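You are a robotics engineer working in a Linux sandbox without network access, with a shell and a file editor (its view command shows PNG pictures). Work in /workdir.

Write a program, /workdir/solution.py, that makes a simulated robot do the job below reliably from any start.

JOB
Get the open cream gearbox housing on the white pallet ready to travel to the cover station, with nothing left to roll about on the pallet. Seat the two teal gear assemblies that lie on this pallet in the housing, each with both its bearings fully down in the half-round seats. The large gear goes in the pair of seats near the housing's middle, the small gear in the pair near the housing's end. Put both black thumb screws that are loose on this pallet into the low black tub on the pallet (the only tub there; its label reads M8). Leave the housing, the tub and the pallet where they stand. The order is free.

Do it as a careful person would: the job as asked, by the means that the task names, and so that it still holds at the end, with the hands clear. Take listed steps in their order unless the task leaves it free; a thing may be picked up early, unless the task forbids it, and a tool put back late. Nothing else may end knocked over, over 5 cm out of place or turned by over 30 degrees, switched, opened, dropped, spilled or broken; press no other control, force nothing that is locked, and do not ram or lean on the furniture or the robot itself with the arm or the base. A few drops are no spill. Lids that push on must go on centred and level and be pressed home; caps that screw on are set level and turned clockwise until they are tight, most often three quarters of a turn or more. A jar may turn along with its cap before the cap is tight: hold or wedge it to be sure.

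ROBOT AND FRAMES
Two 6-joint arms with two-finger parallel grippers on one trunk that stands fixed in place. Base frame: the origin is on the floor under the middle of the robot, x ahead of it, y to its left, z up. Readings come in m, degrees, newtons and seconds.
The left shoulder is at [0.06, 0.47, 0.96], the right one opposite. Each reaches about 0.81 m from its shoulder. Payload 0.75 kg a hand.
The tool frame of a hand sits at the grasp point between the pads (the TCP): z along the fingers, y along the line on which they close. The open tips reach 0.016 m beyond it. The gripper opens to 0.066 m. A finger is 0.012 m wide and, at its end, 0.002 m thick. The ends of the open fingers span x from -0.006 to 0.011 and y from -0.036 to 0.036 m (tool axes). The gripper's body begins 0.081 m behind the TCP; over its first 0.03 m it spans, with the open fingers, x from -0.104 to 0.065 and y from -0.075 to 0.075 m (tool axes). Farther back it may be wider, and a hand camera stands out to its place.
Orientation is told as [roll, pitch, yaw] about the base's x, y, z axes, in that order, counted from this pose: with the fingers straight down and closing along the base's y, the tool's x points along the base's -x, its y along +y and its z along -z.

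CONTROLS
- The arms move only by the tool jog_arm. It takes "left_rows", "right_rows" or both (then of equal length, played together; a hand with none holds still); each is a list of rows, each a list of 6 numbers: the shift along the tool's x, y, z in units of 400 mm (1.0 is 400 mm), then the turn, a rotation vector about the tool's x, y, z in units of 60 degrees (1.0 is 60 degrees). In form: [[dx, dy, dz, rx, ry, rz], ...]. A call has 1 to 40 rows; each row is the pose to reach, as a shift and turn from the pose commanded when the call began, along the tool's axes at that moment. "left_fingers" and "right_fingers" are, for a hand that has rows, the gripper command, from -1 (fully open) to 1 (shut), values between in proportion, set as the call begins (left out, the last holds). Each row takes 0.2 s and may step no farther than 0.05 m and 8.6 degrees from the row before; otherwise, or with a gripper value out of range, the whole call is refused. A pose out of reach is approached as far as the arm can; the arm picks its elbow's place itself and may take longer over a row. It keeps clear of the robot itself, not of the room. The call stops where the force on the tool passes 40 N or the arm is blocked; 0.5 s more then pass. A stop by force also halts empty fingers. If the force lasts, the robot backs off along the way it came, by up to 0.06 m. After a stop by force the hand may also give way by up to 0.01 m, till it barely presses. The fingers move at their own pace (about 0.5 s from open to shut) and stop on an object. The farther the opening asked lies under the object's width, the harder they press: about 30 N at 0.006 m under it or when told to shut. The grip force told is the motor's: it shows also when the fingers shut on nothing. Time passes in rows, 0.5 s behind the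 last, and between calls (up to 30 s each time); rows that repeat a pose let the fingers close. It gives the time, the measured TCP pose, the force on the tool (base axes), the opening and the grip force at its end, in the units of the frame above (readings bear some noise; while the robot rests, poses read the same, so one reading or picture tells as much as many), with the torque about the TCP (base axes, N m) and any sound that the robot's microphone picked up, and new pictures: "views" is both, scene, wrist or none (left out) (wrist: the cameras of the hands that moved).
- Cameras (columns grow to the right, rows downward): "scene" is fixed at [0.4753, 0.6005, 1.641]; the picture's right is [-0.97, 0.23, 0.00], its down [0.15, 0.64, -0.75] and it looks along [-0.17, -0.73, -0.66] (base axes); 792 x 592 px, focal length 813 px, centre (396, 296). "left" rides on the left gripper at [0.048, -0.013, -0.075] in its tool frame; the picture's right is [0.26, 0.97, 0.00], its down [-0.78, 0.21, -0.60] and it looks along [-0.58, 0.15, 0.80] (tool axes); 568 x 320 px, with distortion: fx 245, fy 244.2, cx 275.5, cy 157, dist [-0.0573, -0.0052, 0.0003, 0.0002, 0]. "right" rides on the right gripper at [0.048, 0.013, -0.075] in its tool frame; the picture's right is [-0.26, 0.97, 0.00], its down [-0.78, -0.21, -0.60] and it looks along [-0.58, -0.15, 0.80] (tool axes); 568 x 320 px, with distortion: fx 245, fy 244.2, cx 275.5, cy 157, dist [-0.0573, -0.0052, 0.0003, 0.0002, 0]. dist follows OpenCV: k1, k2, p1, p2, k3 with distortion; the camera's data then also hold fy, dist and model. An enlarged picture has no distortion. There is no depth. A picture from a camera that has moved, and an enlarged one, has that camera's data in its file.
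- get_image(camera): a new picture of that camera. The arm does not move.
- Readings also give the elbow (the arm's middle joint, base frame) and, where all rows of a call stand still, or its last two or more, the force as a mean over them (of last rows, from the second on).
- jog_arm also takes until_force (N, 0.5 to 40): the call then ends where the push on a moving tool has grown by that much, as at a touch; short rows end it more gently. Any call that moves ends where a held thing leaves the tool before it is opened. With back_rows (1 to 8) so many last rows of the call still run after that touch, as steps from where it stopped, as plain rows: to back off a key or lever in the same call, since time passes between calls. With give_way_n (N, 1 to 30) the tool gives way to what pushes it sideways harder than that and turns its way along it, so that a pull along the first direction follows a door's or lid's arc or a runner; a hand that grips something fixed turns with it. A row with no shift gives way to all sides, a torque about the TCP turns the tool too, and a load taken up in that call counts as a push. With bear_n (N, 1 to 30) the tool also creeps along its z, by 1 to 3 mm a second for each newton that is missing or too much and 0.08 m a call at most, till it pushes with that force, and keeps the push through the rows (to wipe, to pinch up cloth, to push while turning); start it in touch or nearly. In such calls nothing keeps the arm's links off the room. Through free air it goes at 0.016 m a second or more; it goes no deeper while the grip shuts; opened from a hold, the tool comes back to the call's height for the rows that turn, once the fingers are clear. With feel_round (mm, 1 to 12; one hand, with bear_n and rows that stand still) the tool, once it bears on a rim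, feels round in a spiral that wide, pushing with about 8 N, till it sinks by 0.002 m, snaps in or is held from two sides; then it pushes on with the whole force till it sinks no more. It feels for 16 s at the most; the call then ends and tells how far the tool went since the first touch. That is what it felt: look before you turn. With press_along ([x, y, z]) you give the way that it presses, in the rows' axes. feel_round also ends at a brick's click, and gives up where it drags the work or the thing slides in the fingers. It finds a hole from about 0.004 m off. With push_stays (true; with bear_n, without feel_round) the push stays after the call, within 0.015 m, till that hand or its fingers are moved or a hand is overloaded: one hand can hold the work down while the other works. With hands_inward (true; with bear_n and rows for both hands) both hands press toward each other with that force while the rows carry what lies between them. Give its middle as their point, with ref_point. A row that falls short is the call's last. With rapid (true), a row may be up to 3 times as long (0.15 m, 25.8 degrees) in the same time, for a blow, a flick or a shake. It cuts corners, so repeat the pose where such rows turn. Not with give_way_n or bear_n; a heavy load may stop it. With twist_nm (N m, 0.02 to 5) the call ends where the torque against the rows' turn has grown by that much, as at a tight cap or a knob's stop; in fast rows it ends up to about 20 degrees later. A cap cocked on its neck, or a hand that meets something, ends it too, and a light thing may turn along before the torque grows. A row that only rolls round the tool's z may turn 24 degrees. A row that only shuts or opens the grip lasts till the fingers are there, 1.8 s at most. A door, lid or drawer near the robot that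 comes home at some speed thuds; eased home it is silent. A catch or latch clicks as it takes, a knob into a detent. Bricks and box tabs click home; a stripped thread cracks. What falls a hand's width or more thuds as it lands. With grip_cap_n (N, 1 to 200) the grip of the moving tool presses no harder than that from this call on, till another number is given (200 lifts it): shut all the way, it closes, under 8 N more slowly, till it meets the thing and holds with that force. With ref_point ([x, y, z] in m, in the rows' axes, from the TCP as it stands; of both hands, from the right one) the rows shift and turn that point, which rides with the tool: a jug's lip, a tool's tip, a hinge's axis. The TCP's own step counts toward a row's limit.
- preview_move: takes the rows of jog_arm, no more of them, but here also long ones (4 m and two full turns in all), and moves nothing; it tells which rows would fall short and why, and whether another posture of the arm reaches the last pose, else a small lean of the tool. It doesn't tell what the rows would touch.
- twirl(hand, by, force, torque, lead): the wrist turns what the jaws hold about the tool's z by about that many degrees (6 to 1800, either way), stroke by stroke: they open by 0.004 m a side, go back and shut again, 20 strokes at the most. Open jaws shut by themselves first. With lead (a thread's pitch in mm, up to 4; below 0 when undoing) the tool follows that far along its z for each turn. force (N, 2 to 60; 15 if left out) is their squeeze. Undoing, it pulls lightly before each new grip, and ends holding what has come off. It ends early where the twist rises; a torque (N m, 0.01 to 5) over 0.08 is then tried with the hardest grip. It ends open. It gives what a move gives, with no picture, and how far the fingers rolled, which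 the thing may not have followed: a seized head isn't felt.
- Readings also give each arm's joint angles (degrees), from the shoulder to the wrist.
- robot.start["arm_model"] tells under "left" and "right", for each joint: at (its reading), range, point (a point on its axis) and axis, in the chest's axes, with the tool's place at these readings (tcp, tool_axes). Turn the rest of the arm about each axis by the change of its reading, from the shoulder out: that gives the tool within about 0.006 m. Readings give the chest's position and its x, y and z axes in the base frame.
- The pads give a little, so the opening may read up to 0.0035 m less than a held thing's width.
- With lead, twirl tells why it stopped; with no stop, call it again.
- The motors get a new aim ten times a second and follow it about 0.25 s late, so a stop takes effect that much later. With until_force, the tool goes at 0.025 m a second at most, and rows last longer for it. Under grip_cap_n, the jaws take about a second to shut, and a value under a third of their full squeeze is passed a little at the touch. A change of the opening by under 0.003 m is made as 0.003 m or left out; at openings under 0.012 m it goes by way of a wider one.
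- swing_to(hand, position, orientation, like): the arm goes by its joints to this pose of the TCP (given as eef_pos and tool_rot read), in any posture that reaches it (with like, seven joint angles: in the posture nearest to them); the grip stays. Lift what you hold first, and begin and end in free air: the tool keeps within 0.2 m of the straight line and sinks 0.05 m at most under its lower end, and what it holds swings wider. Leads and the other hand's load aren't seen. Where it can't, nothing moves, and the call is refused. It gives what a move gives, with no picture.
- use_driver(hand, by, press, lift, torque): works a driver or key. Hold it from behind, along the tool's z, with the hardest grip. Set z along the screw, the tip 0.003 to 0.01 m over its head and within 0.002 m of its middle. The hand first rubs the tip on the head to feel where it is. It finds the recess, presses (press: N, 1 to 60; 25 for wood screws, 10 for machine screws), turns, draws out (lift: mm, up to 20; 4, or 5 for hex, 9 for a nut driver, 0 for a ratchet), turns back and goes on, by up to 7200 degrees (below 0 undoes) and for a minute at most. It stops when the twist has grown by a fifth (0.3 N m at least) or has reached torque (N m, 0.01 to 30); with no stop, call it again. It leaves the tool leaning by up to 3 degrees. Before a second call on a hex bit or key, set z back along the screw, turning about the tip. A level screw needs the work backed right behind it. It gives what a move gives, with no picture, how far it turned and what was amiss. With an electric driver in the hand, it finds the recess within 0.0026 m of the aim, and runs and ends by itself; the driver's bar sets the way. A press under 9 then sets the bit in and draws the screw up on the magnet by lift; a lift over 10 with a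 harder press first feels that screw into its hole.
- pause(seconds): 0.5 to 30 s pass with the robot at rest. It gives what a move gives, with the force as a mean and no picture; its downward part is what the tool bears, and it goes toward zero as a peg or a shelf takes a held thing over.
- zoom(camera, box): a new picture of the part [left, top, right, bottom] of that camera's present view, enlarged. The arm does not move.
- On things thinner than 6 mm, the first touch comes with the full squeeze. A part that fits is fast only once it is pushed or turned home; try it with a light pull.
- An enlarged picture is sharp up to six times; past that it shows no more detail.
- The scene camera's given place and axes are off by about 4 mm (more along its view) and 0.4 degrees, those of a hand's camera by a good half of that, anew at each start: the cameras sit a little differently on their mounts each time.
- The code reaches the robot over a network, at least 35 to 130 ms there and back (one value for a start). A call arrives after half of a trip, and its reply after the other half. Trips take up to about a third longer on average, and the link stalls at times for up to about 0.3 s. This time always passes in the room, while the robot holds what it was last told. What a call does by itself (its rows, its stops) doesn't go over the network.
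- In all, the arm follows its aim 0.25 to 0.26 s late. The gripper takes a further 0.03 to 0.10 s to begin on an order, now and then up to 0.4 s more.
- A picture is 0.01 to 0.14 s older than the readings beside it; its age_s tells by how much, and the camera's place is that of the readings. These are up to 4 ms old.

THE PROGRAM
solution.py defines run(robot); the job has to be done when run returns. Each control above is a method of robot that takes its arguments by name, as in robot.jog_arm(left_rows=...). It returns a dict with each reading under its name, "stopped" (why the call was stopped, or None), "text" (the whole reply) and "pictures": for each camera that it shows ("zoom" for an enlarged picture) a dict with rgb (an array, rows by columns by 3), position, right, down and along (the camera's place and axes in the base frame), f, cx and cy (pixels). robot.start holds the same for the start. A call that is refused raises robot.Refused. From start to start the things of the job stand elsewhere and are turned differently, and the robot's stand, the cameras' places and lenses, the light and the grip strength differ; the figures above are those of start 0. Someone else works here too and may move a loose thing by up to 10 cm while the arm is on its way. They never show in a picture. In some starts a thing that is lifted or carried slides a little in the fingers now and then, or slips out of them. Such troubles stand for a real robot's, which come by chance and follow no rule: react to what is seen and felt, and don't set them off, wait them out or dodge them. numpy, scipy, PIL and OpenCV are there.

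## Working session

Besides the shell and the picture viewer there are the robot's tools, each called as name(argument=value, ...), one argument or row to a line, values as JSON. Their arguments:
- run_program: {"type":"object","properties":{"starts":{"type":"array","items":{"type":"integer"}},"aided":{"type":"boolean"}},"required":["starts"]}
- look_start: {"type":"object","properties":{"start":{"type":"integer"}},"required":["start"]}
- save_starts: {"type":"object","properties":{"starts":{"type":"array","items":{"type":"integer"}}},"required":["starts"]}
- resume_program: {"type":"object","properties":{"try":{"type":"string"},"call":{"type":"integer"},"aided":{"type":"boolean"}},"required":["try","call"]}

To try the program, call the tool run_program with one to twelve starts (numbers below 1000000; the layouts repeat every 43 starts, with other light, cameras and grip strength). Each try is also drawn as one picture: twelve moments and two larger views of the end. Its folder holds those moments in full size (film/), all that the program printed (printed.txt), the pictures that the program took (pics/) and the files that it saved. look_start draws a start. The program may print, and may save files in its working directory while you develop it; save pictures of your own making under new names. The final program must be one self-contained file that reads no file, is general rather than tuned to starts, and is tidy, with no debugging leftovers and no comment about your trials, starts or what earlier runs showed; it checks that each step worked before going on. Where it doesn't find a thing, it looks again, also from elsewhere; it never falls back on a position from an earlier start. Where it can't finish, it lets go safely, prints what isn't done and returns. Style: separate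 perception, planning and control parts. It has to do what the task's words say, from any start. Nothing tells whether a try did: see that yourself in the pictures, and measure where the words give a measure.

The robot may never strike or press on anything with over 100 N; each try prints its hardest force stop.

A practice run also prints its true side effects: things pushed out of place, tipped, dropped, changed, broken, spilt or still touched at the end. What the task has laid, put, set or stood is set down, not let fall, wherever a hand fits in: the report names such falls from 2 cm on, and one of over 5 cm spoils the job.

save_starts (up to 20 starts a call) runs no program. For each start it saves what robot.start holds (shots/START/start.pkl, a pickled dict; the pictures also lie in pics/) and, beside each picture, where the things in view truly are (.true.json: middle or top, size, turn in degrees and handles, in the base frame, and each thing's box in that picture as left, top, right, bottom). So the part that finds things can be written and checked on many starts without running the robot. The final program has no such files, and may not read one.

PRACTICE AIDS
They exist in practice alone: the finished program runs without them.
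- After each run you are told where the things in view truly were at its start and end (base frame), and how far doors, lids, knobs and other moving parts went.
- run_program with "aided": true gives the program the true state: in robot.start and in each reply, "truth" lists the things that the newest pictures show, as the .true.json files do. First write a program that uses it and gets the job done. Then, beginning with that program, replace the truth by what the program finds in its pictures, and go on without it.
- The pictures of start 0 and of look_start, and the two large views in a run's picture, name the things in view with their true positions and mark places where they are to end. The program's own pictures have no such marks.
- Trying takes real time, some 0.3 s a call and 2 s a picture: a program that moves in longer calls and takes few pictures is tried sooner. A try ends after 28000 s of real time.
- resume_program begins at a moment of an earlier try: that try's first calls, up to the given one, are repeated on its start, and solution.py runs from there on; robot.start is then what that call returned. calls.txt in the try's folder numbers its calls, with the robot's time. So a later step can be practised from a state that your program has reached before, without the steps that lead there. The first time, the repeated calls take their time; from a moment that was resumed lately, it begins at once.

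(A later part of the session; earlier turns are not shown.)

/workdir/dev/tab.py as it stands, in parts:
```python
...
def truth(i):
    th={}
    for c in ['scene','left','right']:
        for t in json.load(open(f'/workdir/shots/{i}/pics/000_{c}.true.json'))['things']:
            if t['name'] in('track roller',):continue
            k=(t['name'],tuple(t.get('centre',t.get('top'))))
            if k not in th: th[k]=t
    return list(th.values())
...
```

```bash
cd /workdir && cat src/d_planning.py
```

```text
# ======================================================================================
# Planning
# ======================================================================================

DOWN = np.diag([-1.0, 1.0, -1.0])  # the tool's axes with the fingers straight down
CAMERA = np.array([48, 0, -75]) * MM  # about where a hand's camera sits in the tool frame


def penalty(spare, scale):
    """A cost that is 1 where what is to spare equals the scale, and endless where nothing is."""
    return np.where(spare > 0, (scale / np.maximum(spare, 1e-9)) ** 2, np.inf)


class Arm:
    """An arm with its elbow up and a ball wrist. Poses are true ones, unless named reported."""

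    def __init__(self, name, model, chest):
        point = np.array(model["point"])
        self.name, self.offset = name, Offset()
        self.shoulder = chest + point[1]
        self.upper, self.fore = norm(point[3] - point[1]), norm(point[5] - point[3])
        self.hand = norm(np.array(model["tcp"]) - point[5])
        self.pitch_limit, self.roll_limit = model["range"][5][1] * DEG, model["range"][6][1] * DEG

    def to_wrist(self, reported):
        return reported[..., :3, 3] - self.hand * reported[..., :3, 2] - self.shoulder

    def links(self, reported):
        """The upper arm and the forearm as vectors, and the axes of the elbow and of the wrist's pitch."""
        line = self.to_wrist(reported)
        length, line = np.minimum(norm(line), self.upper + self.fore - 2 * MM), unit(line)
        hinge = unit(np.cross(Z, line))
        along = (self.upper ** 2 + length ** 2 - self.fore ** 2) / (2 * length)
        upper = times(along, line) + times(np.sqrt(np.maximum(self.upper ** 2 - along ** 2, 0)), np.cross(line, hinge))
        fore = times(length, line) - upper
        return upper, fore, hinge, unit(np.cross(fore, reported[..., :3, 2]))

    def jacobian(self, reported):
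        upper, fore, hinge, pitch_axis = self.links(reported)
        hand = self.hand * reported[:3, 2]
        axes = np.array([Z, hinge, hinge, unit(fore), pitch_axis, unit(hand)])
        levers = np.array([upper + fore + hand] * 2 + [fore + hand] + [hand] * 3)
        return np.hstack([np.cross(axes, levers), axes]).T

    def strain(self, tool):
        """A cost that grows without bound as the arm nears its reach or a joint its end."""
        reported = self.offset.reported(tool)
        _, fore, hinge, pitch_axis = self.links(reported)
        twist, pitch, roll = np.arccos(np.clip([dot(hinge, pitch_axis), dot(unit(fore), reported[..., :3, 2]),
                                                dot(pitch_axis, reported[..., :3, 1])], -1, 1))
        spare_angle = np.minimum.reduce([self.pitch_limit - pitch, pitch - 10 * DEG, self.roll_limit - roll, 120 * DEG - twist])
        spare_reach = self.upper + self.fore - norm(self.to_wrist(reported))
        return penalty(spare_reach - 4 * MM, 15 * MM) + penalty(spare_angle - 2 * DEG, 8 * DEG)

    def within_reach(self, tool, spare=9 * MM):
        """The pose, drawn level towards the shoulder if it is too far out."""
        line = self.to_wrist(self.offset.reported(tool))
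        level = line * (1, 1, 0)
        limit = np.sqrt(np.maximum((self.upper + self.fore - spare) ** 2 - line[..., 2] ** 2, 0.01))
        return shifted(tool, -times(np.maximum(norm(level) - limit, 0), unit(level)))

    def heading(self, position):
        return np.arctan2(position[..., 1] - self.shoulder[1], position[..., 0] - self.shoulder[0])

    def posed(self, position, lean=(0, 0, 0), twist=0.0):
        """The tool pointing down, twisted away from the arm's own plane, then leant by a rotation vector."""
        return pose_of(position, rotation(lean) @ rotation(times(self.heading(position) + twist, Z)) @ DOWN)

    def attitude(self, tool):
        """The position, the lean and the twist of a pose, as posed takes them."""
        lean = turn_onto(-Z, tool[:3, 2])
        twist = yaw_of(rotation(-self.heading(tool[:3, 3]) * Z) @ rotation(-lean) @ tool[:3, :3] @ DOWN)
        return np.concatenate([tool[:3, 3], lean, [twist]])

    def glide(self, start, end, step):
        """Poses along a straight line, turning the way that keeps the last joint off its ends."""
        first, last = self.attitude(start), self.attitude(end)
        length = max(norm((last - first)[:3]), 0.25 * norm((last - first)[3:]))
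        path = np.linspace(first, last, 2 + int(length / step))[1:]
        return list(self.within_reach(self.posed(path[:, :3], path[:, 3:6], path[:, 6]))[:-1]) + [end]


def clearance(points, bodies, enough=40 * MM):
    """The least room between the points and the bodies or the pallet."""
    room = min(enough, points[:, 2].min() - PALLET_TOP)
    for body in bodies:
        near = points[norm(points - body.position) < body.shape.radius + room]
        if len(near) and room > 0:
            room = min(room, body.distance(near).min())
    return room


def hand_points(gap):
    return np.vstack([finger_points(gap), HAND_SURFACE])


def backed(tool, distance):
    return shifted(tool, -distance * tool[:3, 2])


def raised(pose, height):
    return shifted(pose, max(height - pose[2, 3], 0) * Z)


def plan_route(arm, start, goal, points, obstacles, margin=25 * MM):
    """Corners of the lowest path up, across and down on which the points, given in the tool frame, stay clear."""
    ends = [(end[:3, 3], clearance(apply(end, points), obstacles)) for end in (start, goal)]
    best, most = None, -np.inf
    for height in np.arange(min(start[2, 3], goal[2, 3]), PALLET_TOP + 0.26, 15 * MM):
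        corners = [arm.within_reach(raised(end, height)) if end[2, 3] < height else end for end in (start, goal)] + [goal]
        spare = np.inf
        for pose in itertools.chain(*(arm.glide(a, b, 12 * MM) for a, b in zip([start] + corners, corners))):
            wanted = min([margin] + [room + 0.15 * norm(pose[:3, 3] - position) - 2 * MM for position, room in ends])
            spare = min(spare, clearance(apply(pose, points), obstacles) - wanted)
            if spare <= most:
                break
        else:
            best, most = corners, spare
            if spare >= 0:
                break
    return best


class Grip:
    """A tool pose for taking or leaving a body, with the body's pose in the shut hand."""

    def __init__(self, tool, hold, opening, cost):
        self.tool, self.hold, self.opening, self.cost = tool, hold, opening, cost


def best_grip(arm, tools, holds, openings, costs, obstacles, headroom=0.0, load=None):
    """The cheapest of these grips, counting the arm's strain, the camera's slant and the room left."""
    strain = arm.strain(tools)
    if headroom:
        strain = np.maximum(strain, 0.5 * arm.strain(shifted(tools, headroom * Z)))
    costs = costs + strain + 2 * (1 + rotate(tools[:, :3, :3], unit(TIPS - CAMERA))[:, 2])
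    holds, openings = np.broadcast_to(holds, tools.shape), np.broadcast_to(openings, costs.shape)
    points = {opening: hand_points(opening) for opening in set(openings)}
    best, least = None, 60.0
    for index in np.argsort(costs):
        if costs[index] >= least:
            break
        tool, room = tools[index], np.inf
        checks = [(0, finger_points(openings[index]))] + [(back, points[openings[index]]) for back in (0, 20 * MM, 45 * MM)]
        for back, some in checks + ([] if load is None else [(0, load)]):
            room = min(room, clearance(apply(backed(tool, back), some), obstacles) + (5 * MM if some is load else back / 10))
            cost = costs[index] + penalty(room, 7 * MM)
            if cost >= least:
                break
        else:
            best, least = Grip(tool, holds[index], openings[index], cost), cost
    return best


def turning_cost(tools, present):
    """A cost for turning the hand away from the way it points now."""
    if present is None:
        return 0.0
    return 10 * (3 - np.einsum("nij,ij->n", tools[:, :3, :3], present[:3, :3]))


def plan_gear_grip(arm, gear, obstacles, present=None):
    """A grip on the two faces of the wheel, with the hand leant about the shaft.

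    A swivelled hand reaches farther; the gear then turns on the spot as the fingers shut.
    """
    side, lean, follow, swivel = grid((1, -1), np.arange(-66, 67, 3) * DEG, (0.3, 0.65, 1.0), np.arange(-32, 33, 4) * DEG)
    shape, shaft = gear.shape, gear.pose[:3, 0]
    up = unit(Z - shaft[2] * shaft)
    axes = axes_from(rotation(times(lean, shaft)) @ -up, times(side, shaft))
    lever = rotation(times(follow * lean, shaft)) @ up * min(shape.hub_radius + 9 * MM, shape.wheel_radius - 7.5 * MM)
    square = pose_of(gear.position + lever - axes @ TIPS, axes)
    tools = turned(square, times(swivel, Z), gear.position + lever)
    costs = (swivel / (12 * DEG)) ** 2 + 0.5 * (norm(lever[:, :2]) / (15 * MM)) ** 2 + 0.3 * (1 - follow) ** 2
    openings = np.where(np.abs(swivel) > 2 * DEG, FULL_GAP, 52 * MM)
    return best_grip(arm, tools, inverse(square) @ gear.pose, openings, costs + turning_cost(tools, present), obstacles)


def plan_gear_rest(arm, shape, hold, place, obstacles, present=None):
    """A tool pose that brings a held gear to a place, either end first and rolled about its shaft."""
    end, roll = grid((0, np.pi), np.arange(0, 360, 3) * DEG)
    tools = place @ pose_of(axes=rotation(times(end, Z)) @ rotation(times(roll, X))) @ inverse(hold)
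    tools = tools[tools[:, 2, 2] < -0.35]
    costs = 0.5 * (norm((apply(tools, TIPS) - place[:3, 3])[:, :2]) / (15 * MM)) ** 2 + turning_cost(tools, present)
    return best_grip(arm, tools, hold, shape.wheel_width + 12 * MM, costs, obstacles, headroom=28 * MM)


def plan_screw_grip(arm, screw, obstacles, present=None):
    """A grip across the knob, with the line between the fingers level."""
    axis = screw.pose[:3, 0]
    headings = np.arange(0, 360, 10) * DEG if abs(axis[2]) > 0.8 else np.arctan2(axis[0], -axis[1]) + np.array([0, np.pi])
    heading, lean, openings = grid(headings, np.arange(-65, 66, 5) * DEG, (46 * MM, 34 * MM))
    closing = rotation(times(heading, Z)) @ X
    axes = axes_from(rotation(times(lean, closing)) @ -Z, closing)
    tips = screw.position + 6 * MM * axes[:, :, 2]
    tips[:, 2] = np.maximum(tips[:, 2], PALLET_TOP + (3 + 5 * np.abs(np.sin(lean))) * MM)
    tools = pose_of(tips - axes @ TIPS, axes)
    costs = 0.3 * lean ** 2 + 0.6 * (openings < 40 * MM) + turning_cost(tools, present)
    return best_grip(arm, tools, inverse(tools) @ screw.pose, openings, costs, obstacles)


def plan_screw_rest(arm, hold, spots, floor, obstacles, present=None):
    """A tool pose that brings a held screw as low over one of the spots as the hand has room for."""
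    way, lean, flip, spot, lift = grid(np.arange(-45, 46, 15) * DEG, np.arange(0, 67, 6) * DEG, (1, -1),
                                       range(len(spots)), np.arange(2, 35, 6) * MM)
    closing = rotation(times(arm.heading(spots.mean(axis=0)) + way, Z)) @ Y
    axes = axes_from(rotation(times(-lean, closing)) @ -Z, times(flip, closing))
    screw = apply(hold, SCREW.surface)
    lowest = (axes[:, 2] @ np.vstack([screw[::3], TIPS + 5 * MM * X, TIPS - 5 * MM * X]).T).min(axis=1)
    tools = pose_of((spots[spot] - axes @ hold[:3, 3]) * (1, 1, 0) + times(floor + lift - lowest, Z), axes)
    fall = apply(tools, apply(hold, -8 * MM * X))[:, 2] - floor - 8 * MM
    costs = (fall / (18 * MM)) ** 2 + penalty(44 * MM - fall, 4 * MM) + 0.2 * lean ** 2 + turning_cost(tools, present)
    return best_grip(arm, tools, hold, 28 * MM, costs, obstacles, load=screw)


def tub_spots(tub):
    x, y = grid(np.arange(-45, 46, 15) * MM, np.arange(-26, 27, 13) * MM)
    return apply(tub.pose, np.stack([x, y, 0 * x], axis=1))


def seat_pose(housing, gear_shape):
    return housing.pose @ pose_of(HOUSING.seat(gear_shape.name))
```

```bash
cd /workdir && cat src/e_control.py dev/e4.py dev/build.py dev/lib.py
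```

```text
# ======================================================================================
# Control
# ======================================================================================

class Hand:
    """Moves one arm by its readings, and keeps what its fingers hold."""
    # Friction lets each joint rest this far either side of its aim; a move first takes that up.
    SLACK = np.array([0.2, 0.85, 0.55, 0.3, 0.35, 0.3]) * DEG
    PICTURE_BOX = [50, 0, 510, 259]

    def __init__(self, robot, name):
        self.robot, self.name = robot, name
        self.arm = Arm(name, robot.start["arm_model"][name], np.array(robot.start["chest position"]))
        self._read(robot.start)
        self.play = np.zeros(6)
        self.mount = inverse(self.reported) @ camera_pose(robot.start["pictures"][name])
        self.mount_shifts = []
        self.load = None  # the held body, its pose being in the tool frame

    def _read(self, reply):
        axes = Rotation.from_euler("xyz", reply[self.name + "_tool_rot"], degrees=True).as_matrix() @ DOWN
        self.reported = pose_of(reply[self.name + "_eef_pos"], axes)
        self.gap = reply[self.name + "_finger_gap"]
        self.readings = reply

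    @property
    def tool(self):
        return self.arm.offset.true(self.reported)

    def view(self):
        """A picture from the hand's camera, placed where the fingertips show that camera to sit."""
        view = View(self.robot.zoom(camera=self.name, box=self.PICTURE_BOX)["pictures"]["zoom"])
        self.reported = view.pose @ inverse(self.mount)
        if self.load is None and len(self.mount_shifts) < 7:
            fit = fit_near(view, Body(Fingertips(self.gap), self.reported), [], spread_of(3, 0.25), 14)
            if fit.share > 0.75:
                self.mount_shifts.append(apply(inverse(fit.pose), view.eye) - self.mount[:3, 3])
        shift = np.median(self.mount_shifts, axis=0) if self.mount_shifts else 0
        return view.mount(self.arm.offset, self.reported, shifted(self.mount, shift))

    def _jog(self, rows, opening):
        order = {self.name + "_rows": rows}
        if opening is not None:
            order[self.name + "_fingers"] = float(np.clip(1 - 2 * opening / FULL_GAP, -1, 1))
        self._read(self.robot.jog_arm(**order))
        return not self.readings["stopped"]

    def set_fingers(self, opening):
        self._jog([[0.0] * 6], opening)

    def follow(self, poses, opening=None):
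        """Pass through poses that lie close together; False if the arm was stopped."""
        return all(self._follow(poses[first:first + 22], opening) for first in range(0, len(poses), 22))

    def _follow(self, poses, opening):
        start = previous = self.reported
        origin = changed(start, self.arm.jacobian(start) @ self.play)
        play, travel, steps = self.play, np.zeros(6), [np.zeros(6)]
        for pose in map(self.arm.offset.reported, poses):
            jacobian = self.arm.jacobian(pose)
            turns = np.linalg.solve(jacobian, difference(previous, pose))
            play, travel = np.clip(play + 8 * turns, -self.SLACK, self.SLACK), travel + turns
            aim, previous = changed(pose, jacobian @ play), pose
            step = difference(origin, aim)
            stride = max(norm((step - steps[-1])[:3]) / 0.045, norm((step - steps[-1])[3:]) / (7.5 * DEG))
            steps += list(np.linspace(steps[-1], step, 2 + int(stride))[1:])
        rows = (np.reshape(steps[1:41], (-1, 2, 3)) @ origin[:3, :3] / [[0.4], [60 * DEG]]).reshape(-1, 6)
        arrived = self._jog(rows.tolist(), opening)
        short = np.linalg.solve(jacobian, difference(self.reported, previous))
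        dragged = (np.abs(play) == self.SLACK) & ((travel - short) * np.sign(play) > 0.25 * DEG)
        stuck = (np.abs(play) == self.SLACK) & ((travel - short) * np.sign(play) < 0.35 * np.abs(travel))
        self.play = np.where(dragged, play, np.clip(play + short, -self.SLACK, self.SLACK) * np.where(stuck, 0.75, 1)) * arrived
        return arrived

    def go(self, corners, step=20 * MM, opening=None):
        starts = [self.tool] + corners
        return self.follow([pose for a, b in zip(starts, corners) for pose in self.arm.glide(a, b, step)], opening)

    def settle(self, goal, tolerance, tries=5):
        """Correct until the fingertips are within the tolerance, one for each base axis, of their goal."""
        for attempt in range(tries + 1):
            miss = np.abs(apply(goal, TIPS) - apply(self.tool, TIPS)) / tolerance
            if miss.max() < 1 and norm(difference(self.tool, goal)[3:]) < 1.5 * DEG:
                return True
            if attempt == tries or not self.go([goal], 8 * MM):
                return False


import pickle, time
LOG=[]
def P(*a):
    with open('log.txt','a') as f: print(*a,file=f)
np.set_printoptions(precision=1,suppress=True,linewidth=200)
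UP=rotation(-90*DEG*Y)
def bodies_from_truth(things):
    B={'screws':[]}
    for t in things:
        n=t['name']
        if 'centre' not in t or t['centre'][1]<-.4 or 'yaw' not in t: continue
        c=np.array(t['centre']); y=t['yaw']*DEG
        if n=='gearbox housing': B['housing']=Body(HOUSING,flat_pose(c+[0,0,.039],y+np.pi))
        if n=='large gear assembly': B['large']=Body(LARGE_GEAR,flat_pose(c,y))
        if n=='small gear assembly': B['small']=Body(SMALL_GEAR,flat_pose(c,y+np.pi))
        if n=='parts tub': B['tub']=Body(TUB,flat_pose(c-[0,0,.026],y))
        if n=='thumb screw': B['screws'].append(Body(SCREW,pose_of(c+[0,0,.0115],UP)))
    return B
_f=Hand._follow
def f2(self,poses,opening):
    a=self.reported; p0=self.play.copy(); r=_f(self,poses,opening)
    LOG.append((self.name,a,self.arm.offset.reported(poses[-1]),self.reported,p0,self.play.copy(),len(poses),self.load is not None))
    P('  move',len(poses),'miss',difference(self.tool,poses[-1])*([1000]*3+[1/DEG]*3),'F',np.array(self.readings[self.name+'_ft_force']),'gap %.1f'%(self.gap*1000),self.readings['stopped'] or '')
    return r
Hand._follow=f2
class W:
    def __init__(s,robot):
        s.robot=robot; s.belief=Belief(); s.hands=[Hand(robot,h) for h in('left','right')]; s.n=0
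        for h in s.hands: s.belief.add(h.arm.offset,spread_of(8,2.5)); h.looked=h.reported
        B=bodies_from_truth(robot.start['truth']); s.B=B
        s.things=[v for k,v in B.items() if k!='screws']+B['screws']
        for b in s.things: s.belief.add(b,spread_of((1,1,.5) if b.shape is HOUSING else (3,3,.5),(.3,.3,1.5)))
    def others(s,b): return [o for o in s.things if o is not b]
    def look(s,h,tag=''):
        v=h.view(); mv=difference(h.looked,h.reported); h.looked=h.reported
        far=norm(mv[:3])+.15*norm(mv[3:])
        s.belief.loosen(h.arm.offset,spread_of(min(.3+40*far,7),min(.1+8*far,2)))
        seen=[]; im=cv2.resize(v.rgb[...,::-1],None,fx=1.5,fy=1.5); msg=''
        def dr(b,oth):
            e=visible_edges(v,b,oth)
            if len(e):
                px,n,off,st=match_edges(v,b.pose,e,2)
                for p,o,t in zip(px,off,st):
                    if abs(p).max()<5000: cv2.circle(im,tuple(int(x) for x in ((p+.5)*1.5-.5)*16),16,(0,200,0) if t>.25 and abs(o)<1 else (0,0,255),-1,cv2.LINE_AA,4)
        if h.load:
            fing=finger_bodies(h.tool,h.gap)
            f=fit_expected(v,Body(h.load.shape,h.tool@h.load.pose),fing,spread_of(3,4))
            if f:
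                msg+=' load %.2f/%d %s'%(f.share,f.count,difference(h.tool@h.load.pose,f.pose)*([1000]*3+[1/DEG]*3))
                if f.share>.45: h.load.pose=inverse(h.tool)@f.pose
                dr(Body(h.load.shape,f.pose),fing)
        for b in s.things:
            oth=finger_bodies(h.tool,h.gap)+s.others(b)+([Body(h.load.shape,h.tool@h.load.pose)] if h.load else [])
            f=fit_expected(v,b,oth,s.belief.expected(v,b))
            if f is None: continue
            msg+=' | %s %.2f/%d %s'%(b.shape.name[:5],f.share,f.count,difference(b.pose,f.pose)[:3]*1000)
            dr(Body(b.shape,f.pose),oth)
            if f.share>.55 and f.count>20: s.belief.update(v,b,f); seen.append(b)
        P('look',s.n,tag,msg,'\n     off',h.arm.offset.change*([1000]*3+[1/DEG]*3))
        cv2.putText(im,'%d %s'%(s.n,tag),(4,18),0,.6,(0,255,255),2); cv2.imwrite('v%02d.jpg'%s.n,im); s.n+=1
        return seen
    def travel(s,h,goal,opening=None):
        pts=hand_points(opening or h.gap)
        if h.load: pts=np.vstack([pts,apply(h.load.pose,h.load.shape.surface)])
        goal=h.arm.within_reach(goal)
        c=plan_route(h.arm,h.tool,goal,pts,s.things); P('route',[round(x[2,3],3) for x in c])
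        h.go(c,opening=opening)
    def park(s,h): s.travel(h,h.arm.posed(h.arm.shoulder+[.16,np.sign(h.arm.shoulder[1])*.12,.17]))
    def take(s,h,b,plan):
        g=plan(h.arm,b,s.others(b)); P('grip',g.cost,h.arm.attitude(g.tool)[3:]/DEG)
        s.travel(h,backed(g.tool,.075),g.opening)
        for back in(.03,0):
            s.look(h,'take '+b.shape.name); g=plan(h.arm,b,s.others(b),h.tool)
            h.go([backed(g.tool,back+.008)],10*MM,g.opening)
        h.settle(g.tool,np.array([1.5,1.5,2])*MM); s.look(h,'at grip')
        h.set_fingers(0); P('gap',h.gap,h.readings[h.name+'_gripper_force'])
        s.things.remove(b); s.belief.remove(b); h.load=Body(b.shape,inverse(h.tool)@b.pose if b.shape is SCREW else inverse(h.tool)@g.tool@g.hold)
        s.look(h,'shut')
        h.go([h.arm.within_reach(shifted(h.tool,.025*Z))],6*MM); s.belief.loosen(h.arm.offset,spread_of(4,1)); s.look(h,'lifted')
    def seat(s,h):
        H=s.B['housing']; sh=h.load.shape
        def plan(p=None): return plan_gear_rest(h.arm,sh,h.load.pose,seat_pose(H,sh),s.things,p)
        def rel():
            G=inverse(seat_pose(H,sh))@h.tool@h.load.pose; P('   bearings',(apply(G,[[-.044,0,0],[.044,0,0]])*1000).ravel())
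        g=plan(); P('rest',g.cost,h.arm.attitude(g.tool)[3:]/DEG)
        s.travel(h,shifted(g.tool,(sh.wheel_radius+.025)*Z)); s.look(h,'hover'); rel()
        g=plan(h.tool); h.go([h.arm.within_reach(shifted(g.tool,.036*Z))],8*MM); s.look(h,'near'); rel()
        g=plan(h.tool)
        for z in(28,19,10,0):
            h.settle(shifted(g.tool,z*MM*Z),np.array([.8,1.5,3])*MM,4 if z else 1); rel()
        h.go([shifted(g.tool,-3*MM*Z)]); s.look(h,'down'); rel()
        b=Body(sh,h.tool@h.load.pose); h.set_fingers(g.opening); h.load=None
        s.things.append(b); s.belief.add(b,spread_of(2,2)); s.belief.loosen(h.arm.offset,spread_of(3,1))
        h.go([backed(h.tool,.06)],8*MM); s.look(h,'left')
        P('   final',(apply(inverse(seat_pose(H,sh))@b.pose,[[-.044,0,0],[.044,0,0]])*1000).ravel())
    def drop(s,h):
        T=s.B['tub']
        def plan(p=None): return plan_screw_rest(h.arm,h.load.pose,tub_spots(T),.923,s.things,p)
        g=plan(); P('drop',g.cost,h.arm.attitude(g.tool)[3:]/DEG,(g.tool@g.hold)[:3,3]*1000)
        s.travel(h,shifted(g.tool,.06*Z)); s.look(h,'over tub'); g=plan(h.tool)
        h.go([h.arm.within_reach(shifted(g.tool,.012*Z))],8*MM); h.settle(g.tool,np.array([3,3,2])*MM,3); s.look(h,'in tub')
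        h.set_fingers(g.opening); h.load=None
        h.go([backed(h.tool,.05)],8*MM); s.look(h,'dropped')
def run(robot):
    w=W(robot); L,R=w.hands
    try:
        w.park(R); w.park(L)
        v=View(robot.start['pictures']['scene'])
        px=v.project(np.array([[x,y,z] for x in(.25,.8) for y in(-.25,.38) for z in(.92,1.0)]))
        lo=np.maximum(px.min(0),0); hi=np.minimum(px.max(0),[792,592])
        robot.zoom(camera='scene',box=[int(x) for x in(*lo,*hi)])
        for b in list(w.B['screws']):
            c=[]
            for h in w.hands:
                p=plan_screw_grip(h.arm,b,w.others(b)); q=p and plan_screw_rest(h.arm,p.hold,tub_spots(w.B['tub']),.923,w.others(b))
                c.append(p.cost+q.cost if q else 999)
            h=w.hands[int(np.argmin(c))]
            w.take(h,b,plan_screw_grip); w.drop(h); w.park(h)
        for n in sorted(('small','large'),key=lambda n:seat_pose(w.B['housing'],w.B[n].shape)[1,3]):
            w.take(L,w.B[n],plan_gear_grip); w.seat(L)
        w.park(L)
    finally: pickle.dump(LOG,open('moves.pkl','wb'))
import glob,sys
def source(extra=()):
    return ''.join(open(f).read() for f in sorted(glob.glob('/workdir/src/*.py'))+list(extra))
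if __name__=='__main__':
    open('/workdir/solution.py','w').write(source(sys.argv[1:]))
import build as _b, pickle, json, sys, time
open('/workdir/dev/_all.py','w').write(_b.source())
from _all import *
from mont import mont
np.set_printoptions(precision=2,suppress=True,linewidth=160)
def loadpic(p):
    c=json.load(open(p+'.json')); c={k:(np.array(v) if isinstance(v,list) else v) for k,v in c.items()}
    c['rgb']=cv2.imread(p+'.png')[...,::-1].copy(); return c
def canvas(view,s=1): return cv2.resize(view.rgb[...,::-1],None,fx=s,fy=s,interpolation=cv2.INTER_CUBIC)
def draw(im,view,body,others=(),col=None):
    s=im.shape[1]/view.width
    e=visible_edges(view,body,list(others))
    if not len(e): return im
    px,n,off,st=match_edges(view,body.pose,e,2)
    for p,o,t in zip(px,off,st):
        if abs(p).max()<5000: cv2.circle(im,tuple(int(x) for x in ((p+.5)*s-.5)*16),16,col or ((0,200,0) if t>.25 and abs(o)<1 else (0,0,255)),-1,cv2.LINE_AA,4)
    return im
def label(im,t,y=16): cv2.putText(im,t,(4,y),0,.5,(0,0,0),3); cv2.putText(im,t,(4,y),0,.5,(0,255,255),1); return im
UP=rotation(-90*DEG*Y)
def bodies_from_truth(things):
    B={'screws':[]}
    for t in things:
        n=t['name']
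        if 'centre' not in t or t['centre'][1]<-.4 or 'yaw' not in t: continue
        c=np.array(t['centre']); y=t['yaw']*DEG
        if n=='gearbox housing': B['housing']=Body(HOUSING,flat_pose(c+[0,0,.039],y+np.pi))
        if n=='large gear assembly': B['large']=Body(LARGE_GEAR,flat_pose(c,y))
        if n=='small gear assembly': B['small']=Body(SMALL_GEAR,flat_pose(c,y+np.pi))
        if n=='parts tub': B['tub']=Body(TUB,flat_pose(c-[0,0,.026],y))
        if n=='thumb screw': B['screws'].append(Body(SCREW,pose_of(c+[0,0,.0115],UP)))
    return B
def allb(B): return [v for k,v in B.items() if k!='screws']+B['screws']
```

```bash
cd /workdir && python dev/tab.py; ls runs; ls runs/008_start4 | head -50; cat dev/t5.py dev/t6.py dev/tab.py; ls runs/003* | head -40
```

```text
0 H (0.395 -0.040  180) S (0.423 0.128  180) L (0.573 0.103  180) T (0.580 -0.052  163) s (0.291 0.045 -170) (0.294 -0.100  118) 0.92 cam [0.48 0.6  1.64] 813
1 H (0.395 -0.040  180) S (0.423 0.128  180) L (0.573 0.103  180) T (0.564 -0.025   74) s (0.303 0.092  170) (0.290 -0.120   71) 0.92 cam [1.02 0.48 1.89] 813
2 H (0.495 -0.041  180) S (0.523 0.127  180) L (0.673 0.102  180) T (0.677 -0.064  100) s (0.427 0.107  134) (0.392 -0.149   13) 0.92 cam [0.04 0.72 1.84] 540
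3 H (0.497 -0.016 -177) S (0.473 0.177  180) L (0.623 0.152  180) T (0.642 -0.042  -94) s (0.353 0.105 -111) (0.350 -0.074  162) 0.92 cam [1.08 0.73 1.71] 813
4 H (0.395 -0.040  180) S (0.423 0.128  180) L (0.573 0.103  180) T (0.560 -0.101   -4) s (0.301 0.019  160) (0.292 -0.119  -91) 0.92 cam [ 0.43 -0.5   1.73] 813
5 H (0.395 -0.041  180) S (0.423 0.127  180) L (0.573 0.102  180) T (0.554 -0.107   57) s (0.346 0.111  106) (0.291 -0.117 -108) 0.92 cam [0.54 0.45 1.73] 767
6 H (0.445 0.010  180) S (0.473 0.178  180) L (0.623 0.153  180) T (0.611 0.034  177) s (0.346 0.136   66) (0.351 -0.089    3) 0.92 cam [ 0.06 -0.75  1.67] 774
7 H (0.395 -0.041  180) S (0.423 0.127  180) L (0.573 0.102  180) T (0.557 -0.146  180) s (0.299 0.058  -24) (0.302 -0.108  148) 0.92 cam [0.64 0.53 1.6 ] 754
8 H (0.395 -0.041  180) S (0.423 0.127  180) L (0.573 0.102  180) T (0.575 -0.102  -19) s (0.315 0.095   60) (0.297 -0.099  138) 0.92 cam [ 0.55 -0.42  1.77] 793
9 H (0.395 -0.040  180) S (0.423 0.128  180) L (0.573 0.103  180) T (0.584 0.003    3) s (0.292 0.029   51) (0.301 -0.090   29) 0.92 cam [ 0.83 -0.62  1.94] 813
10 H (0.397 -0.093    1) S (0.423 0.127  180) L (0.573 0.102  180) T (0.577 -0.087   36) s (0.328 0.120  -98) (0.301 -0.049   28) 0.92 cam [0.53 0.57 1.63] 812
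11 H (0.434 -0.056    9) S (0.423 0.127  180) L (0.573 0.102  180) T (0.589 -0.087   93) s (0.318 0.017   -7) (0.291 -0.072  -79) 0.92 cam [ 0.57 -0.41  1.75] 771
12 H (0.404 0.030 -176) S (0.423 0.228  180) L (0.573 0.203  180) T (0.574 0.004 -114) s (0.368 0.172  -67) (0.292 0.031  113) 0.92 cam [ 0.01 -0.76  1.65] 799
13 H (0.395 0.010  180) S (0.423 0.178  180) L (0.573 0.153  180) T (0.563 -0.048  144) s (0.299 0.097   29) (0.299 0.012  -63) 0.92 cam [0.35 0.45 1.79] 656
14 H (0.395 -0.040  180) S (0.423 0.128  180) L (0.573 0.103  180) T (0.563 -0.063  170) s (0.316 0.119 -128) (0.302 -0.156 -160) 0.92 cam [ 0.97 -0.16  1.59] 813
15 H (0.445 0.110  180) S (0.473 0.278  180) L (0.623 0.253  180) T (0.647 0.047 -106) s (0.350 0.220  -75) (0.391 -0.022   34) 0.92 cam [ 0.08 -0.67  1.74] 635
16 H (0.395 -0.040  180) S (0.423 0.128  180) L (0.573 0.103  180) T (0.562 -0.025  -82) s (0.322 0.127  -15) (0.293 -0.122 -111) 0.92 cam [0.54 0.44 1.74] 716
17 H (0.445 0.010  180) S (0.473 0.178  180) L (0.623 0.153  180) T (0.608 -0.058  109) s (0.364 0.180   97) (0.347 -0.058  -89) 0.92 cam [ 0.2  -0.63  1.52] 813
18 H (0.395 0.060  180) S (0.423 0.228  180) L (0.573 0.203  180) T (0.580 0.088 -157) s (0.334 0.214   54) (0.298 -0.054  -54) 0.92 cam [0.69 0.62 2.07] 813
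19 H (0.395 -0.041  180) S (0.423 0.127  180) L (0.573 0.102  180) T (0.575 -0.127 -100) s (0.321 0.152 -152) (0.386 -0.172 -131) 0.92 cam [ 0.55 -0.48  1.73] 746
20 H (0.445 0.010  180) S (0.473 0.178  180) L (0.623 0.153  180) T (0.626 -0.008  127) s (0.349 0.042  146) (0.353 -0.041  -55) 0.92 cam [0.64 0.59 1.56] 734
21 H (0.445 0.009  180) S (0.473 0.177  180) L (0.623 0.152  180) T (0.612 0.030 -152) s (0.386 0.197  106) (0.379 -0.122  -16) 0.92 cam [ 0.79 -0.37  1.69] 813
22 H (0.395 -0.041  180) S (0.423 0.127  180) L (0.573 0.102  180) T (0.587 -0.064 -108) s (0.345 0.150   -8) (0.371 -0.173  -94) 0.92 cam [ 0.74 -0.41  1.68] 776
23 H (0.395 -0.041  180) S (0.423 0.127  180) L (0.573 0.102  180) T (0.551 -0.036  105) s (0.321 0.120 -155) (0.295 -0.147  103) 0.92 cam [0.67 0.55 1.57] 747
24 H (0.395 -0.040  180) S (0.423 0.128  180) L (0.573 0.103  180) T (0.582 -0.053  -55) s (0.339 0.108  109) (0.296 -0.149  127) 0.92 cam [0.74 0.43 1.67] 677
25 H (0.445 0.010  180) S (0.473 0.178  180) L (0.623 0.153  180) T (0.621 -0.040   62) s (0.368 0.201   28) (0.407 -0.122   87) 0.92 cam [ 0.77 -0.37  1.68] 749
26 H (0.445 0.110  180) S (0.473 0.278  180) L (0.623 0.253  180) T (0.622 0.113   48) s (0.365 0.244   -2) (0.352 0.043  140) 0.92 cam [0.35 0.68 2.12] 813
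27 H (0.395 -0.041  180) S (0.423 0.127  180) L (0.573 0.102  180) T (0.574 -0.114   72) s (0.302 0.028  -40) (0.295 -0.141  132) 0.92 cam [0.57 0.79 1.89] 813
28 H (0.445 0.010  180) S (0.473 0.178  180) L (0.623 0.153  180) T (0.616 -0.003 -152) s (0.370 0.187  161) (0.356 -0.087    7) 0.92 cam [ 0.51 -0.44  1.74] 797
29 H (0.395 0.010  180) S (0.423 0.178  180) L (0.573 0.153  180) T (0.580 0.034  -16) s (0.298 0.071  -93) (0.298 -0.032  122) 0.92 cam [ 0.04 -0.63  1.77] 680
30 H (0.419 0.024  175) S (0.473 0.177  180) L (0.623 0.152  180) T (0.593 -0.092   -3) s (0.392 0.168   -9) (0.386 -0.125  103) 0.92 cam [1.07 0.75 2.3 ] 813
31 H (0.395 -0.040  180) S (0.423 0.128  180) L (0.573 0.103  180) T (0.562 -0.029  134) s (0.306 0.136    9) (0.295 -0.090 -119) 0.92 cam [0.64 0.82 1.87] 813
003_start0
003_start14
003_start4
004_start4
005_start1
005_start10
005_start4
006_start1
007_start4
008_start4
009_start4
009_start7
calls.txt
film
film.png
log.txt
moves.pkl
pics
printed.txt
solution.py
v00.jpg
v01.jpg
v02.jpg
v03.jpg
v04.jpg
v05.jpg
v06.jpg
v07.jpg
v08.jpg
v09.jpg
v10.jpg
v11.jpg
v12.jpg
v13.jpg
v14.jpg
v15.jpg
v16.jpg
v17.jpg
v18.jpg
v19.jpg
v20.jpg
v21.jpg
v22.jpg
v23.jpg
v24.jpg
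v25.jpg
v26.jpg
v27.jpg
v28.jpg
v29.jpg
v30.jpg
v31.jpg
v32.jpg
v33.jpg
from lib import *
from tab import truth
def arms_of(i):
    st=pickle.load(open(f'/workdir/shots/{i}/start.pkl','rb'))
    return [Arm(h,st['arm_model'][h],np.array(st['chest position'])) for h in('left','right')]
def desc(a,g):
    if g is None: return '   --   '
    t=a.attitude(g.tool); return '%5.1f l%2d t%4d r%2d z%2d'%(g.cost,norm(t[3:6])/DEG,t[6]/DEG,1000*(.606-norm(a.to_wrist(g.tool))),1000*((g.tool@g.hold)[2,3]-.92))
if __name__=='__main__':
  for i in map(int,sys.argv[1:]):
    B=bodies_from_truth(truth(i)); A=arms_of(i); t0=time.time()
    for s in B['screws']:
        obs=[b for b in allb(B) if b is not s]; out=[]
        for a in A:
            p=plan_screw_grip(a,s,obs)
            q=p and plan_screw_rest(a,p.hold,tub_spots(B['tub']),.923,obs)
            out.append(desc(a,p)+' -> '+desc(a,q))
        print(i,'screw',' | '.join(out),'%.1fs'%(time.time()-t0))
from lib import *
from tab import truth
import glob
B=bodies_from_truth(truth(4)); st=pickle.load(open('shots/4/start.pkl','rb'))
def tool_of(r,h): return pose_of(r[h+'_eef_pos'],Rotation.from_euler('xyz',r[h+'_tool_rot'],degrees=True).as_matrix()@DOWN)
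mount=inverse(tool_of(st,'right'))@camera_pose(st['pictures']['right'])
F=sorted(glob.glob('runs/008_start4/pics/*zoom.png')); 
D=[]
for k,gap,dy in ((5,.0165,0),(6,.0165,0),(7,.0283,-.005),(13,.0165,-.025),(14,.0165,-.025),(15,.0283,-.028)):
    v=View(loadpic(F[k+1][:-4])); tool=v.pose@inverse(mount)
    tips=fit_near(v,Body(Fingertips(gap),tool),[],spread_of(3,.25),14)
    D.append((v,finger_bodies(tool@pose_of([-.0035,.0006,.0025]),gap),Body(TUB,shifted(B['tub'].pose,[0,dy,0])),tool))
for inset in(2.5,3.5,4.5,5.5,6.5):
  for fl in(1,3,5):
    TUB.inset=inset*MM; TUB.floor=fl*MM; r=[]
    for v,oth,T,tool in D:
        f=fit_near(v,T,oth,spread_of(12,3),60,np.array([-4,0,4])*DEG,(.93,1,1.07)); r.append(f)
    print(inset,fl,np.round([f.share for f in r],2),'z',np.round([(f.pose[2,3]-.92)*1000 for f in r],1),'rot',difference(D[0][2].pose,r[0].pose)[3:]/DEG)
TUB.inset=4.5*MM; TUB.floor=3*MM; ims=[]
for v,oth,T,tool in D:
    f=fit_near(v,T,oth,spread_of(12,3),60,np.array([-4,0,4])*DEG,(.93,1,1.07))
    im=(np.clip(canvas(v,1.1)/130.,0,1)**.8*255).astype(np.uint8); draw(im,v,Body(TUB,f.pose),oth)
    for b in oth: cv2.polylines(im,[cv2.convexHull(((v.project(apply(b.pose,b.shape.corners))+.5)*1.1).clip(-3000,3000).astype(np.int32))],True,(255,0,255))
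    ims.append(im)
cv2.imwrite('dev/m1.png',mont(ims,3))
import json,pickle,glob,numpy as np
def truth(i):
    th={}
    for c in ['scene','left','right']:
        for t in json.load(open(f'/workdir/shots/{i}/pics/000_{c}.true.json'))['things']:
            if t['name'] in('track roller',):continue
            k=(t['name'],tuple(t.get('centre',t.get('top'))))
            if k not in th: th[k]=t
    return list(th.values())
if __name__=='__main__':
  for i in range(32):
    s=pickle.load(open(f'shots/{i}/start.pkl','rb'))
    T=truth(i)
    def g(n): return [t for t in T if t['name']==n and t.get('centre',[0,0])[1]>-.4]
    def f(n): return ' '.join('(%.3f %.3f %4d%s)'%(t['centre'][0],t['centre'][1],t['yaw'],'' if not t['tilt'] else ' T%d'%t['tilt']) for t in g(n))
    print(i,'H',f('gearbox housing'),'S',f('small gear assembly'),'L',f('large gear assembly'),'T',f('parts tub'),'s',f('thumb screw'),g('gearbox housing')[0]['foot_top_z'][0], 'cam',np.round(s['pictures']['scene']['position'],2),int(s['pictures']['scene']['f']))
runs/003_start0:
calls.txt
film
film.png
pics
printed.txt
solution.py

runs/003_start14:
calls.txt
film
film.png
pics
printed.txt
solution.py

runs/003_start4:
calls.txt
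film
film.png
pics
printed.txt
solution.py
```

View /workdir/runs/008_start4/pics/007_zoom.png

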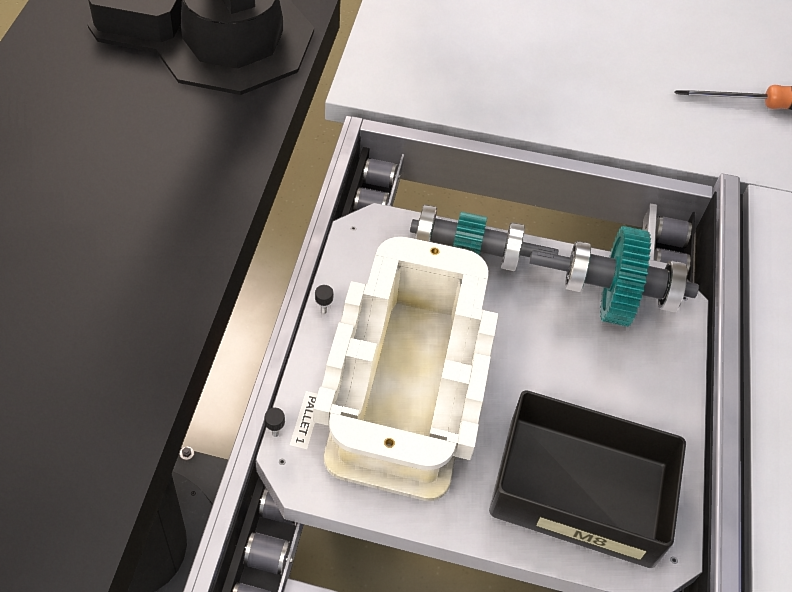

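```bash
cd /workdir && cat > dev/t8.py <<'E'
from tab import truth
import collections, numpy as np
C=collections.defaultdict(list)
for i in range(32):
    T=truth(i)
    s=[t for t in T if t['name']=='small gear assembly'][0]['centre']; a,b=s[0]-.423,s[1]-.128
    for t in T:
        c=t.get('centre',t.get('top'))
        C[t['name']].append((c[0]-a-.473,c[1]-b+.007,c[2]))
for n,v in C.items():
    v=np.array(v); print(n,len(v),np.round(v.min(0),2),np.round(v.max(0),2))
print([t for t in truth(4) if 'pallet' in t['name']])
E
python dev/t8.py; sed -n 1,200p runs/008_start4/log.txt | cut -c1-170 | head -90
```

```text
small gear assembly 32 [-0.05  0.14  0.94] [-0.05  0.14  0.94]
near housing's input seat 32 [-0.11 -0.12  0.97] [-0.02  0.    0.97]
large gear assembly 32 [0.1  0.11 0.97] [0.1  0.11 0.97]
near housing's output seat 32 [-0.1  -0.1   0.97] [-0.03 -0.    0.97]
thumb screw 64 [-0.18 -0.17  0.94] [-0.09  0.16  0.94]
parts tub 32 [ 0.07 -0.14  0.95] [0.12 0.01 0.95]
gearbox housing 37 [-0.1  -0.71  0.96] [-0.03 -0.02  0.96]
input shaft 31 [-0.05  0.14  0.94] [-0.05  0.14  0.94]
workpiece pallet 10 [-0.    0.    0.91] [0.   0.   0.91]
gearbox cover 8 [-0.06 -0.71  1.03] [-0.06 -0.71  1.03]
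output shaft 1 [0.1  0.11 0.97] [0.1  0.11 0.97]
[{'name': 'workpiece pallet', 'centre': [0.473, -0.007, 0.907], 'size': [0.382, 0.35, 0.026], 'yaw': 180.0, 'tilt': 0, 'foot_top_z': [0.894, 0.92], 'box': [351, 274, 723, 592]}]
route [np.float64(1.159), np.float64(1.13), np.float64(1.13)]
  move 22 miss [-0.2  1.1  3.1 -1.6 -0.4 -0.2] F [-2.   2.3  3.1] gap 66.1 
  move 5 miss [ 0.3  0.6  3.3 -0.7  0.  -0.2] F [-5.6  6.5 -8.2] gap 66.1 
route [np.float64(1.16), np.float64(1.13), np.float64(1.13)]
  move 22 miss [-1.2 -0.6  0.5  1.4 -0.1  0.4] F [ -8.   -4.5 -10.8] gap 66.1 
  move 4 miss [-0.7 -3.1  2.4  0.4 -0.2 -0.2] F [-6.  -7.6 -9. ] gap 66.1 
grip 0.2559470526334171 [  4.3 -24.6   0.  125.6]
route [np.float64(1.127), np.float64(1.024), np.float64(1.024)]
  move 22 miss [-2.8 -1.4  4.9  0.9 -0.   0. ] F [ -4.7 -10.6  -5.1] gap 45.9 
  move 11 miss [-0.3 -1.2 -0.1  0.7  0.4 -0. ] F [ -5.1 -20.7  -6.5] gap 45.9 
look 0 take thumb screw  | thumb 1.00/49 [  1.3 -10.   -6.6] | thumb 0.86/56 [ 3.1 -3.  -0.6] 
     off [-5.6  9.1  5.4  1.5 -3.2 -0.6]
  move 5 miss [ 1.   2.3  8.6  0.7 -0.8  0.2] F [ 5.8 23.   2.5] gap 45.9 
look 1 take thumb screw  | thumb 1.00/50 [ 0.7 -0.1  0.9] 
     off [-6.3  9.2  4.5  1.5 -3.2 -0.6]
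  move 3 miss [-1.   1.5 -4.9 -0.7  0.4 -0. ] F [-0.4 -0.1  5.7] gap 45.9 
  move 2 miss [ 0.3 -0.2 -1.3 -0.2  0.2 -0. ] F [ -6.1 -16.7  -0.7] gap 45.9 
look 2 at grip  | small 0.78/18 [ 2.1 -0.3  1.3] | thumb 1.00/52 [-0.1 -0.3  0.8] 
     off [-6.2  9.6  3.7  1.2 -3.2 -0.6]
gap 0.0165 24.4
look 3 shut  load 0.86/32 [ 0.   2.   1.1  1.7 -0.7 -0. ] | small 0.83/19 [ 2.1 -0.5  0.7] 
     off [-6.2  9.6  3.7  1.2 -3.2 -0.6]
  move 5 miss [ 0.4  3.7  7.8  1.1 -0.4  0.4] F [-0.1  3.3 -7.4] gap 16.5 
look 4 lifted  load 0.73/22 [-0.  -0.   0.   0.2 -0.   0. ] | small 0.69/35 [ 0.9 -0.4  1.4] 
     off [-7.1 10.5  2.9  1.1 -3.  -1. ]
drop 2.0202224201683956 [  33.   -14.4    0.  -151.4] [561.8 -75.1 953.6]
route [np.float64(1.152), np.float64(1.152), np.float64(1.018)]
  move 22 miss [ 0.9  1.  -2.  -0.4  0.2 -0.2] F [11.2 25.9 15.5] gap 16.5 
  move 22 miss [-0.9  0.3  2.1 -0.1 -0.6  0.3] F [-12.7 -13.  -12. ] gap 16.5 
  move 22 miss [-1.1  1.  -3.1 -0.3 -0.  -0.5] F [-22.3 -14.  -16.1] gap 16.5 
  move 13 miss [-3.3  0.3  0.4 -0.1  0.1  0.2] F [-24.1 -14.7  -6.3] gap 16.5 
look 5 over tub  load 0.52/16 [ 0.1 -0.5  1.9 -0.1  0.3  0. ] | small 0.14/28 [  2.   -7.5 -20.7] | large 0.16/19 [-10.9  -7.   -6.7] | tub 1.00/52 [ 1.1 10.4 -3.3] | hou
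     off [-2.6  4.1  5.1 -2.5 -3.3 -2.1]
  move 7 miss [-3.5  2.3  2.3 -0.1  0.4  0.1] F [20.5 10.8  4.3] gap 16.5 
  move 2 miss [-3.4  0.6 -9.4 -0.8  1.   0.6] F [21.1 10.9 10.5] gap 16.5 
  move 2 miss [ 0.2  2.7 -7.4  0.2  0.4 -0.2] F [ 4.2 -0.6  7.8] gap 16.5 
  move 1 miss [ 0.8 -2.4 -6.  -0.7  0.3 -0.1] F [-2.8 -3.9 11. ] gap 16.5 
look 6 in tub  load 0.47/14 [ 0.5 -0.6  1.6  0.2 -0.   0. ] | tub 0.90/28 [-0.7 10.5  7.7] 
     off [-1.7 -6.4 -2.4 -2.1 -3.3 -2.2]
  move 7 miss [ 2.  -0.6 21.1  1.2 -2.3 -0.1] F [22.  12.8 -0.8] gap 28.3 
look 7 dropped  | tub 0.82/27 [  2.3 -12.1  -3.4] 
     off [-2.6  5.1  0.7 -0.8 -2.8 -2. ]
route [np.float64(1.004), np.float64(1.13), np.float64(1.13)]
  move 22 miss [ 4.9  4.4 -3.  -1.   1.   0.1] F [13.8  1.6  5.1] gap 28.3 
  move 15 miss [ 2.7 -0.7 -0.9 -0.4  0.5 -0. ] F [-1.8  3.6 -9.5] gap 28.3 
grip 0.18573898448417697 [ -3.5 -19.7   0.  112.7]
route [np.float64(1.131), np.float64(1.027), np.float64(1.027)]
  move 22 miss [-4.  13.7 -1.6 -5.1  1.6 34.2] F [ -5.4 -11.1  -5.8] gap 46.5 
  move 5 miss [-0.   3.7  0.8  0.3 -0.3  1. ] F [ -5.1 -12.7  -5.1] gap 46.5 
look 8 take thumb screw  | housi 0.94/95 [ 2.6  8.6 -5.9] | thumb 1.00/50 [-2.3  2.7  0.1] 
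     off [-2.9 -7.7  5.4 -0.  -2.9 -0.4]
  move 5 miss [ 0.4  3.8  2.4  0.3 -0.1  0.3] F [-0.1  1.5  6.5] gap 46.5 
look 9 take thumb screw  | housi 0.93/37 [ 1.1 -0.1  0.9] | thumb 0.91/41 [ 0.2  0.1 -0. ] 
     off [-3.7 -8.2  4.4  0.  -2.9 -0.2]
  move 3 miss [ 0.3  2.5 -0.7  0.2 -0.   0.3] F [-0.9  1.5  6.6] gap 46.5 
  move 2 miss [-0.1 -0.8  0.8  0.2  0.2 -0.2] F [-0.4  2.7  6.2] gap 46.5 
look 10 at grip  | thumb 0.96/45 [ 0.1 -0.   2.1] 
     off [-3.7 -8.1  2.4  0.2 -3.  -0.2]
gap 0.0165 24.0
look 11 shut  load 0.85/33 [ 1.1  1.5 -0.2 -2.7 -0.3  0. ] 
     off [-3.7 -8.1  2.4  0.2 -3.  -0.2]
  move 5 miss [ 1.8  3.   1.4  0.  -0.6  0.1] F [-0.5  1.5 -8.1] gap 16.5 
look 12 lifted  load 0.88/36 [-0.   0.1 -0.2 -1.4 -0.2  0. ] | housi 0.98/46 [-0.3 -0.5 -0.5] 
     off [-3.2 -8.   2.9  0.2 -3.  -0. ]
drop 2.1588730821764073 [  35.6   -5.6    0.  -136.2] [552.  -87.7 958.3]
route [np.float64(1.068), np.float64(1.068), np.float64(1.022)]
  move 22 miss [-0.   2.9 -3.5 -0.4  0.2  0.1] F [-11.1 -12.7  -6.8] gap 16.5 
  move 22 miss [-1.8  0.3  0.5 -0.3 -0.5  0.3] F [-17.3 -13.2  -8.6] gap 16.5 
  move 20 miss [-2.2  0.7 -2.4 -0.1  0.5 -0.3] F [-12.7  -6.9  -0.2] gap 16.5 
look 13 over tub  load 0.50/19 [-0.1 -0.4 -1.5 -1.1  1.2  0.2] | tub 1.00/47 [-10.1 -11.1   0.9] | housi 0.05/5 [-0.7  3.5 -8.9] 
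     off [ 6.7  3.4  2.   0.  -3.1 -2.7]
  move 7 miss [-0.7  1.2 12.2  0.7 -1.1  0.3] F [27.1 15.2  1.1] gap 16.5 
look 14 in tub  load 0.34/13 [ 0.3  0.8  0.4 -1.7  0.1 -0.1] | tub 0.82/36 [-9.   3.3 -4.1] 
     off [15.8  0.3  6.1 -0.2 -2.7 -2.7]
  move 7 miss [ 1.1  0.8  1.6 -0.2 -0.2 -0.2] F [10.5  6.  -4.3] gap 28.3 
look 15 dropped  | tub 0.67/39 [4.  3.4 0.4] | housi 0.13/14 [ 2.4  1.5 -2.7] 
     off [12.6 -1.9  6.  -0.8 -2.3 -2.6]
route [np.float64(1.007), np.float64(1.13), np.float64(1.13)]
  move 22 miss [ 6.2  1.1 -3.2 -1.2  0.5  0.2] F [12.   0.4  5.2] gap 28.3 
  move 11 miss [-0.2  0.9 -1.2 -0.3  0.6 -0.1] F [ 1.9  0.6 -7.3] gap 28.3 
grip 0.1611878372941397 [-21.   -0.2   0.  132.7]
route [np.float64(1.128), np.float64(1.044), np.float64(1.044)]
  move 22 miss [-0.4  2.2  5.9 -0.8 -0.3 -0. ] F [-11.8   7.1  -6.6] gap 52.1 
  move 9 miss [-0.3 -0.2  0.8 -0.2 -0.2 -0.2] F [-9.5  7.3 -3.7] gap 52.1 
look 16 take small gear  | small 0.82/278 [ 1.9 25.4 -4.2] | large 0.72/73 [ 0.1 -7.4  1.2] | housi 1.00/23 [ 2.5 -1.9 -2.3] 
     off [ -2.9 -13.3   0.6  -4.8   1.2   2.7]
  move 4 miss [-1.3 -1.9  1.2 -0.2  0.1  0.3] F [ 2.6 -1.8  7. ] gap 52.1 
look 17 take small gear  | small 0.78/253 [-1.9  1.7 -1.4] | large 0.35/8 [ 0.4 -0.1  1. ] 
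     off [ -1.9 -15.4   2.4  -4.    0.8   2.9]
  move 4 miss [ 1.9  3.7 -1.1  0.3  0.4  0.1] F [ 3.7 -1.4  7.2] gap 52.1 
```

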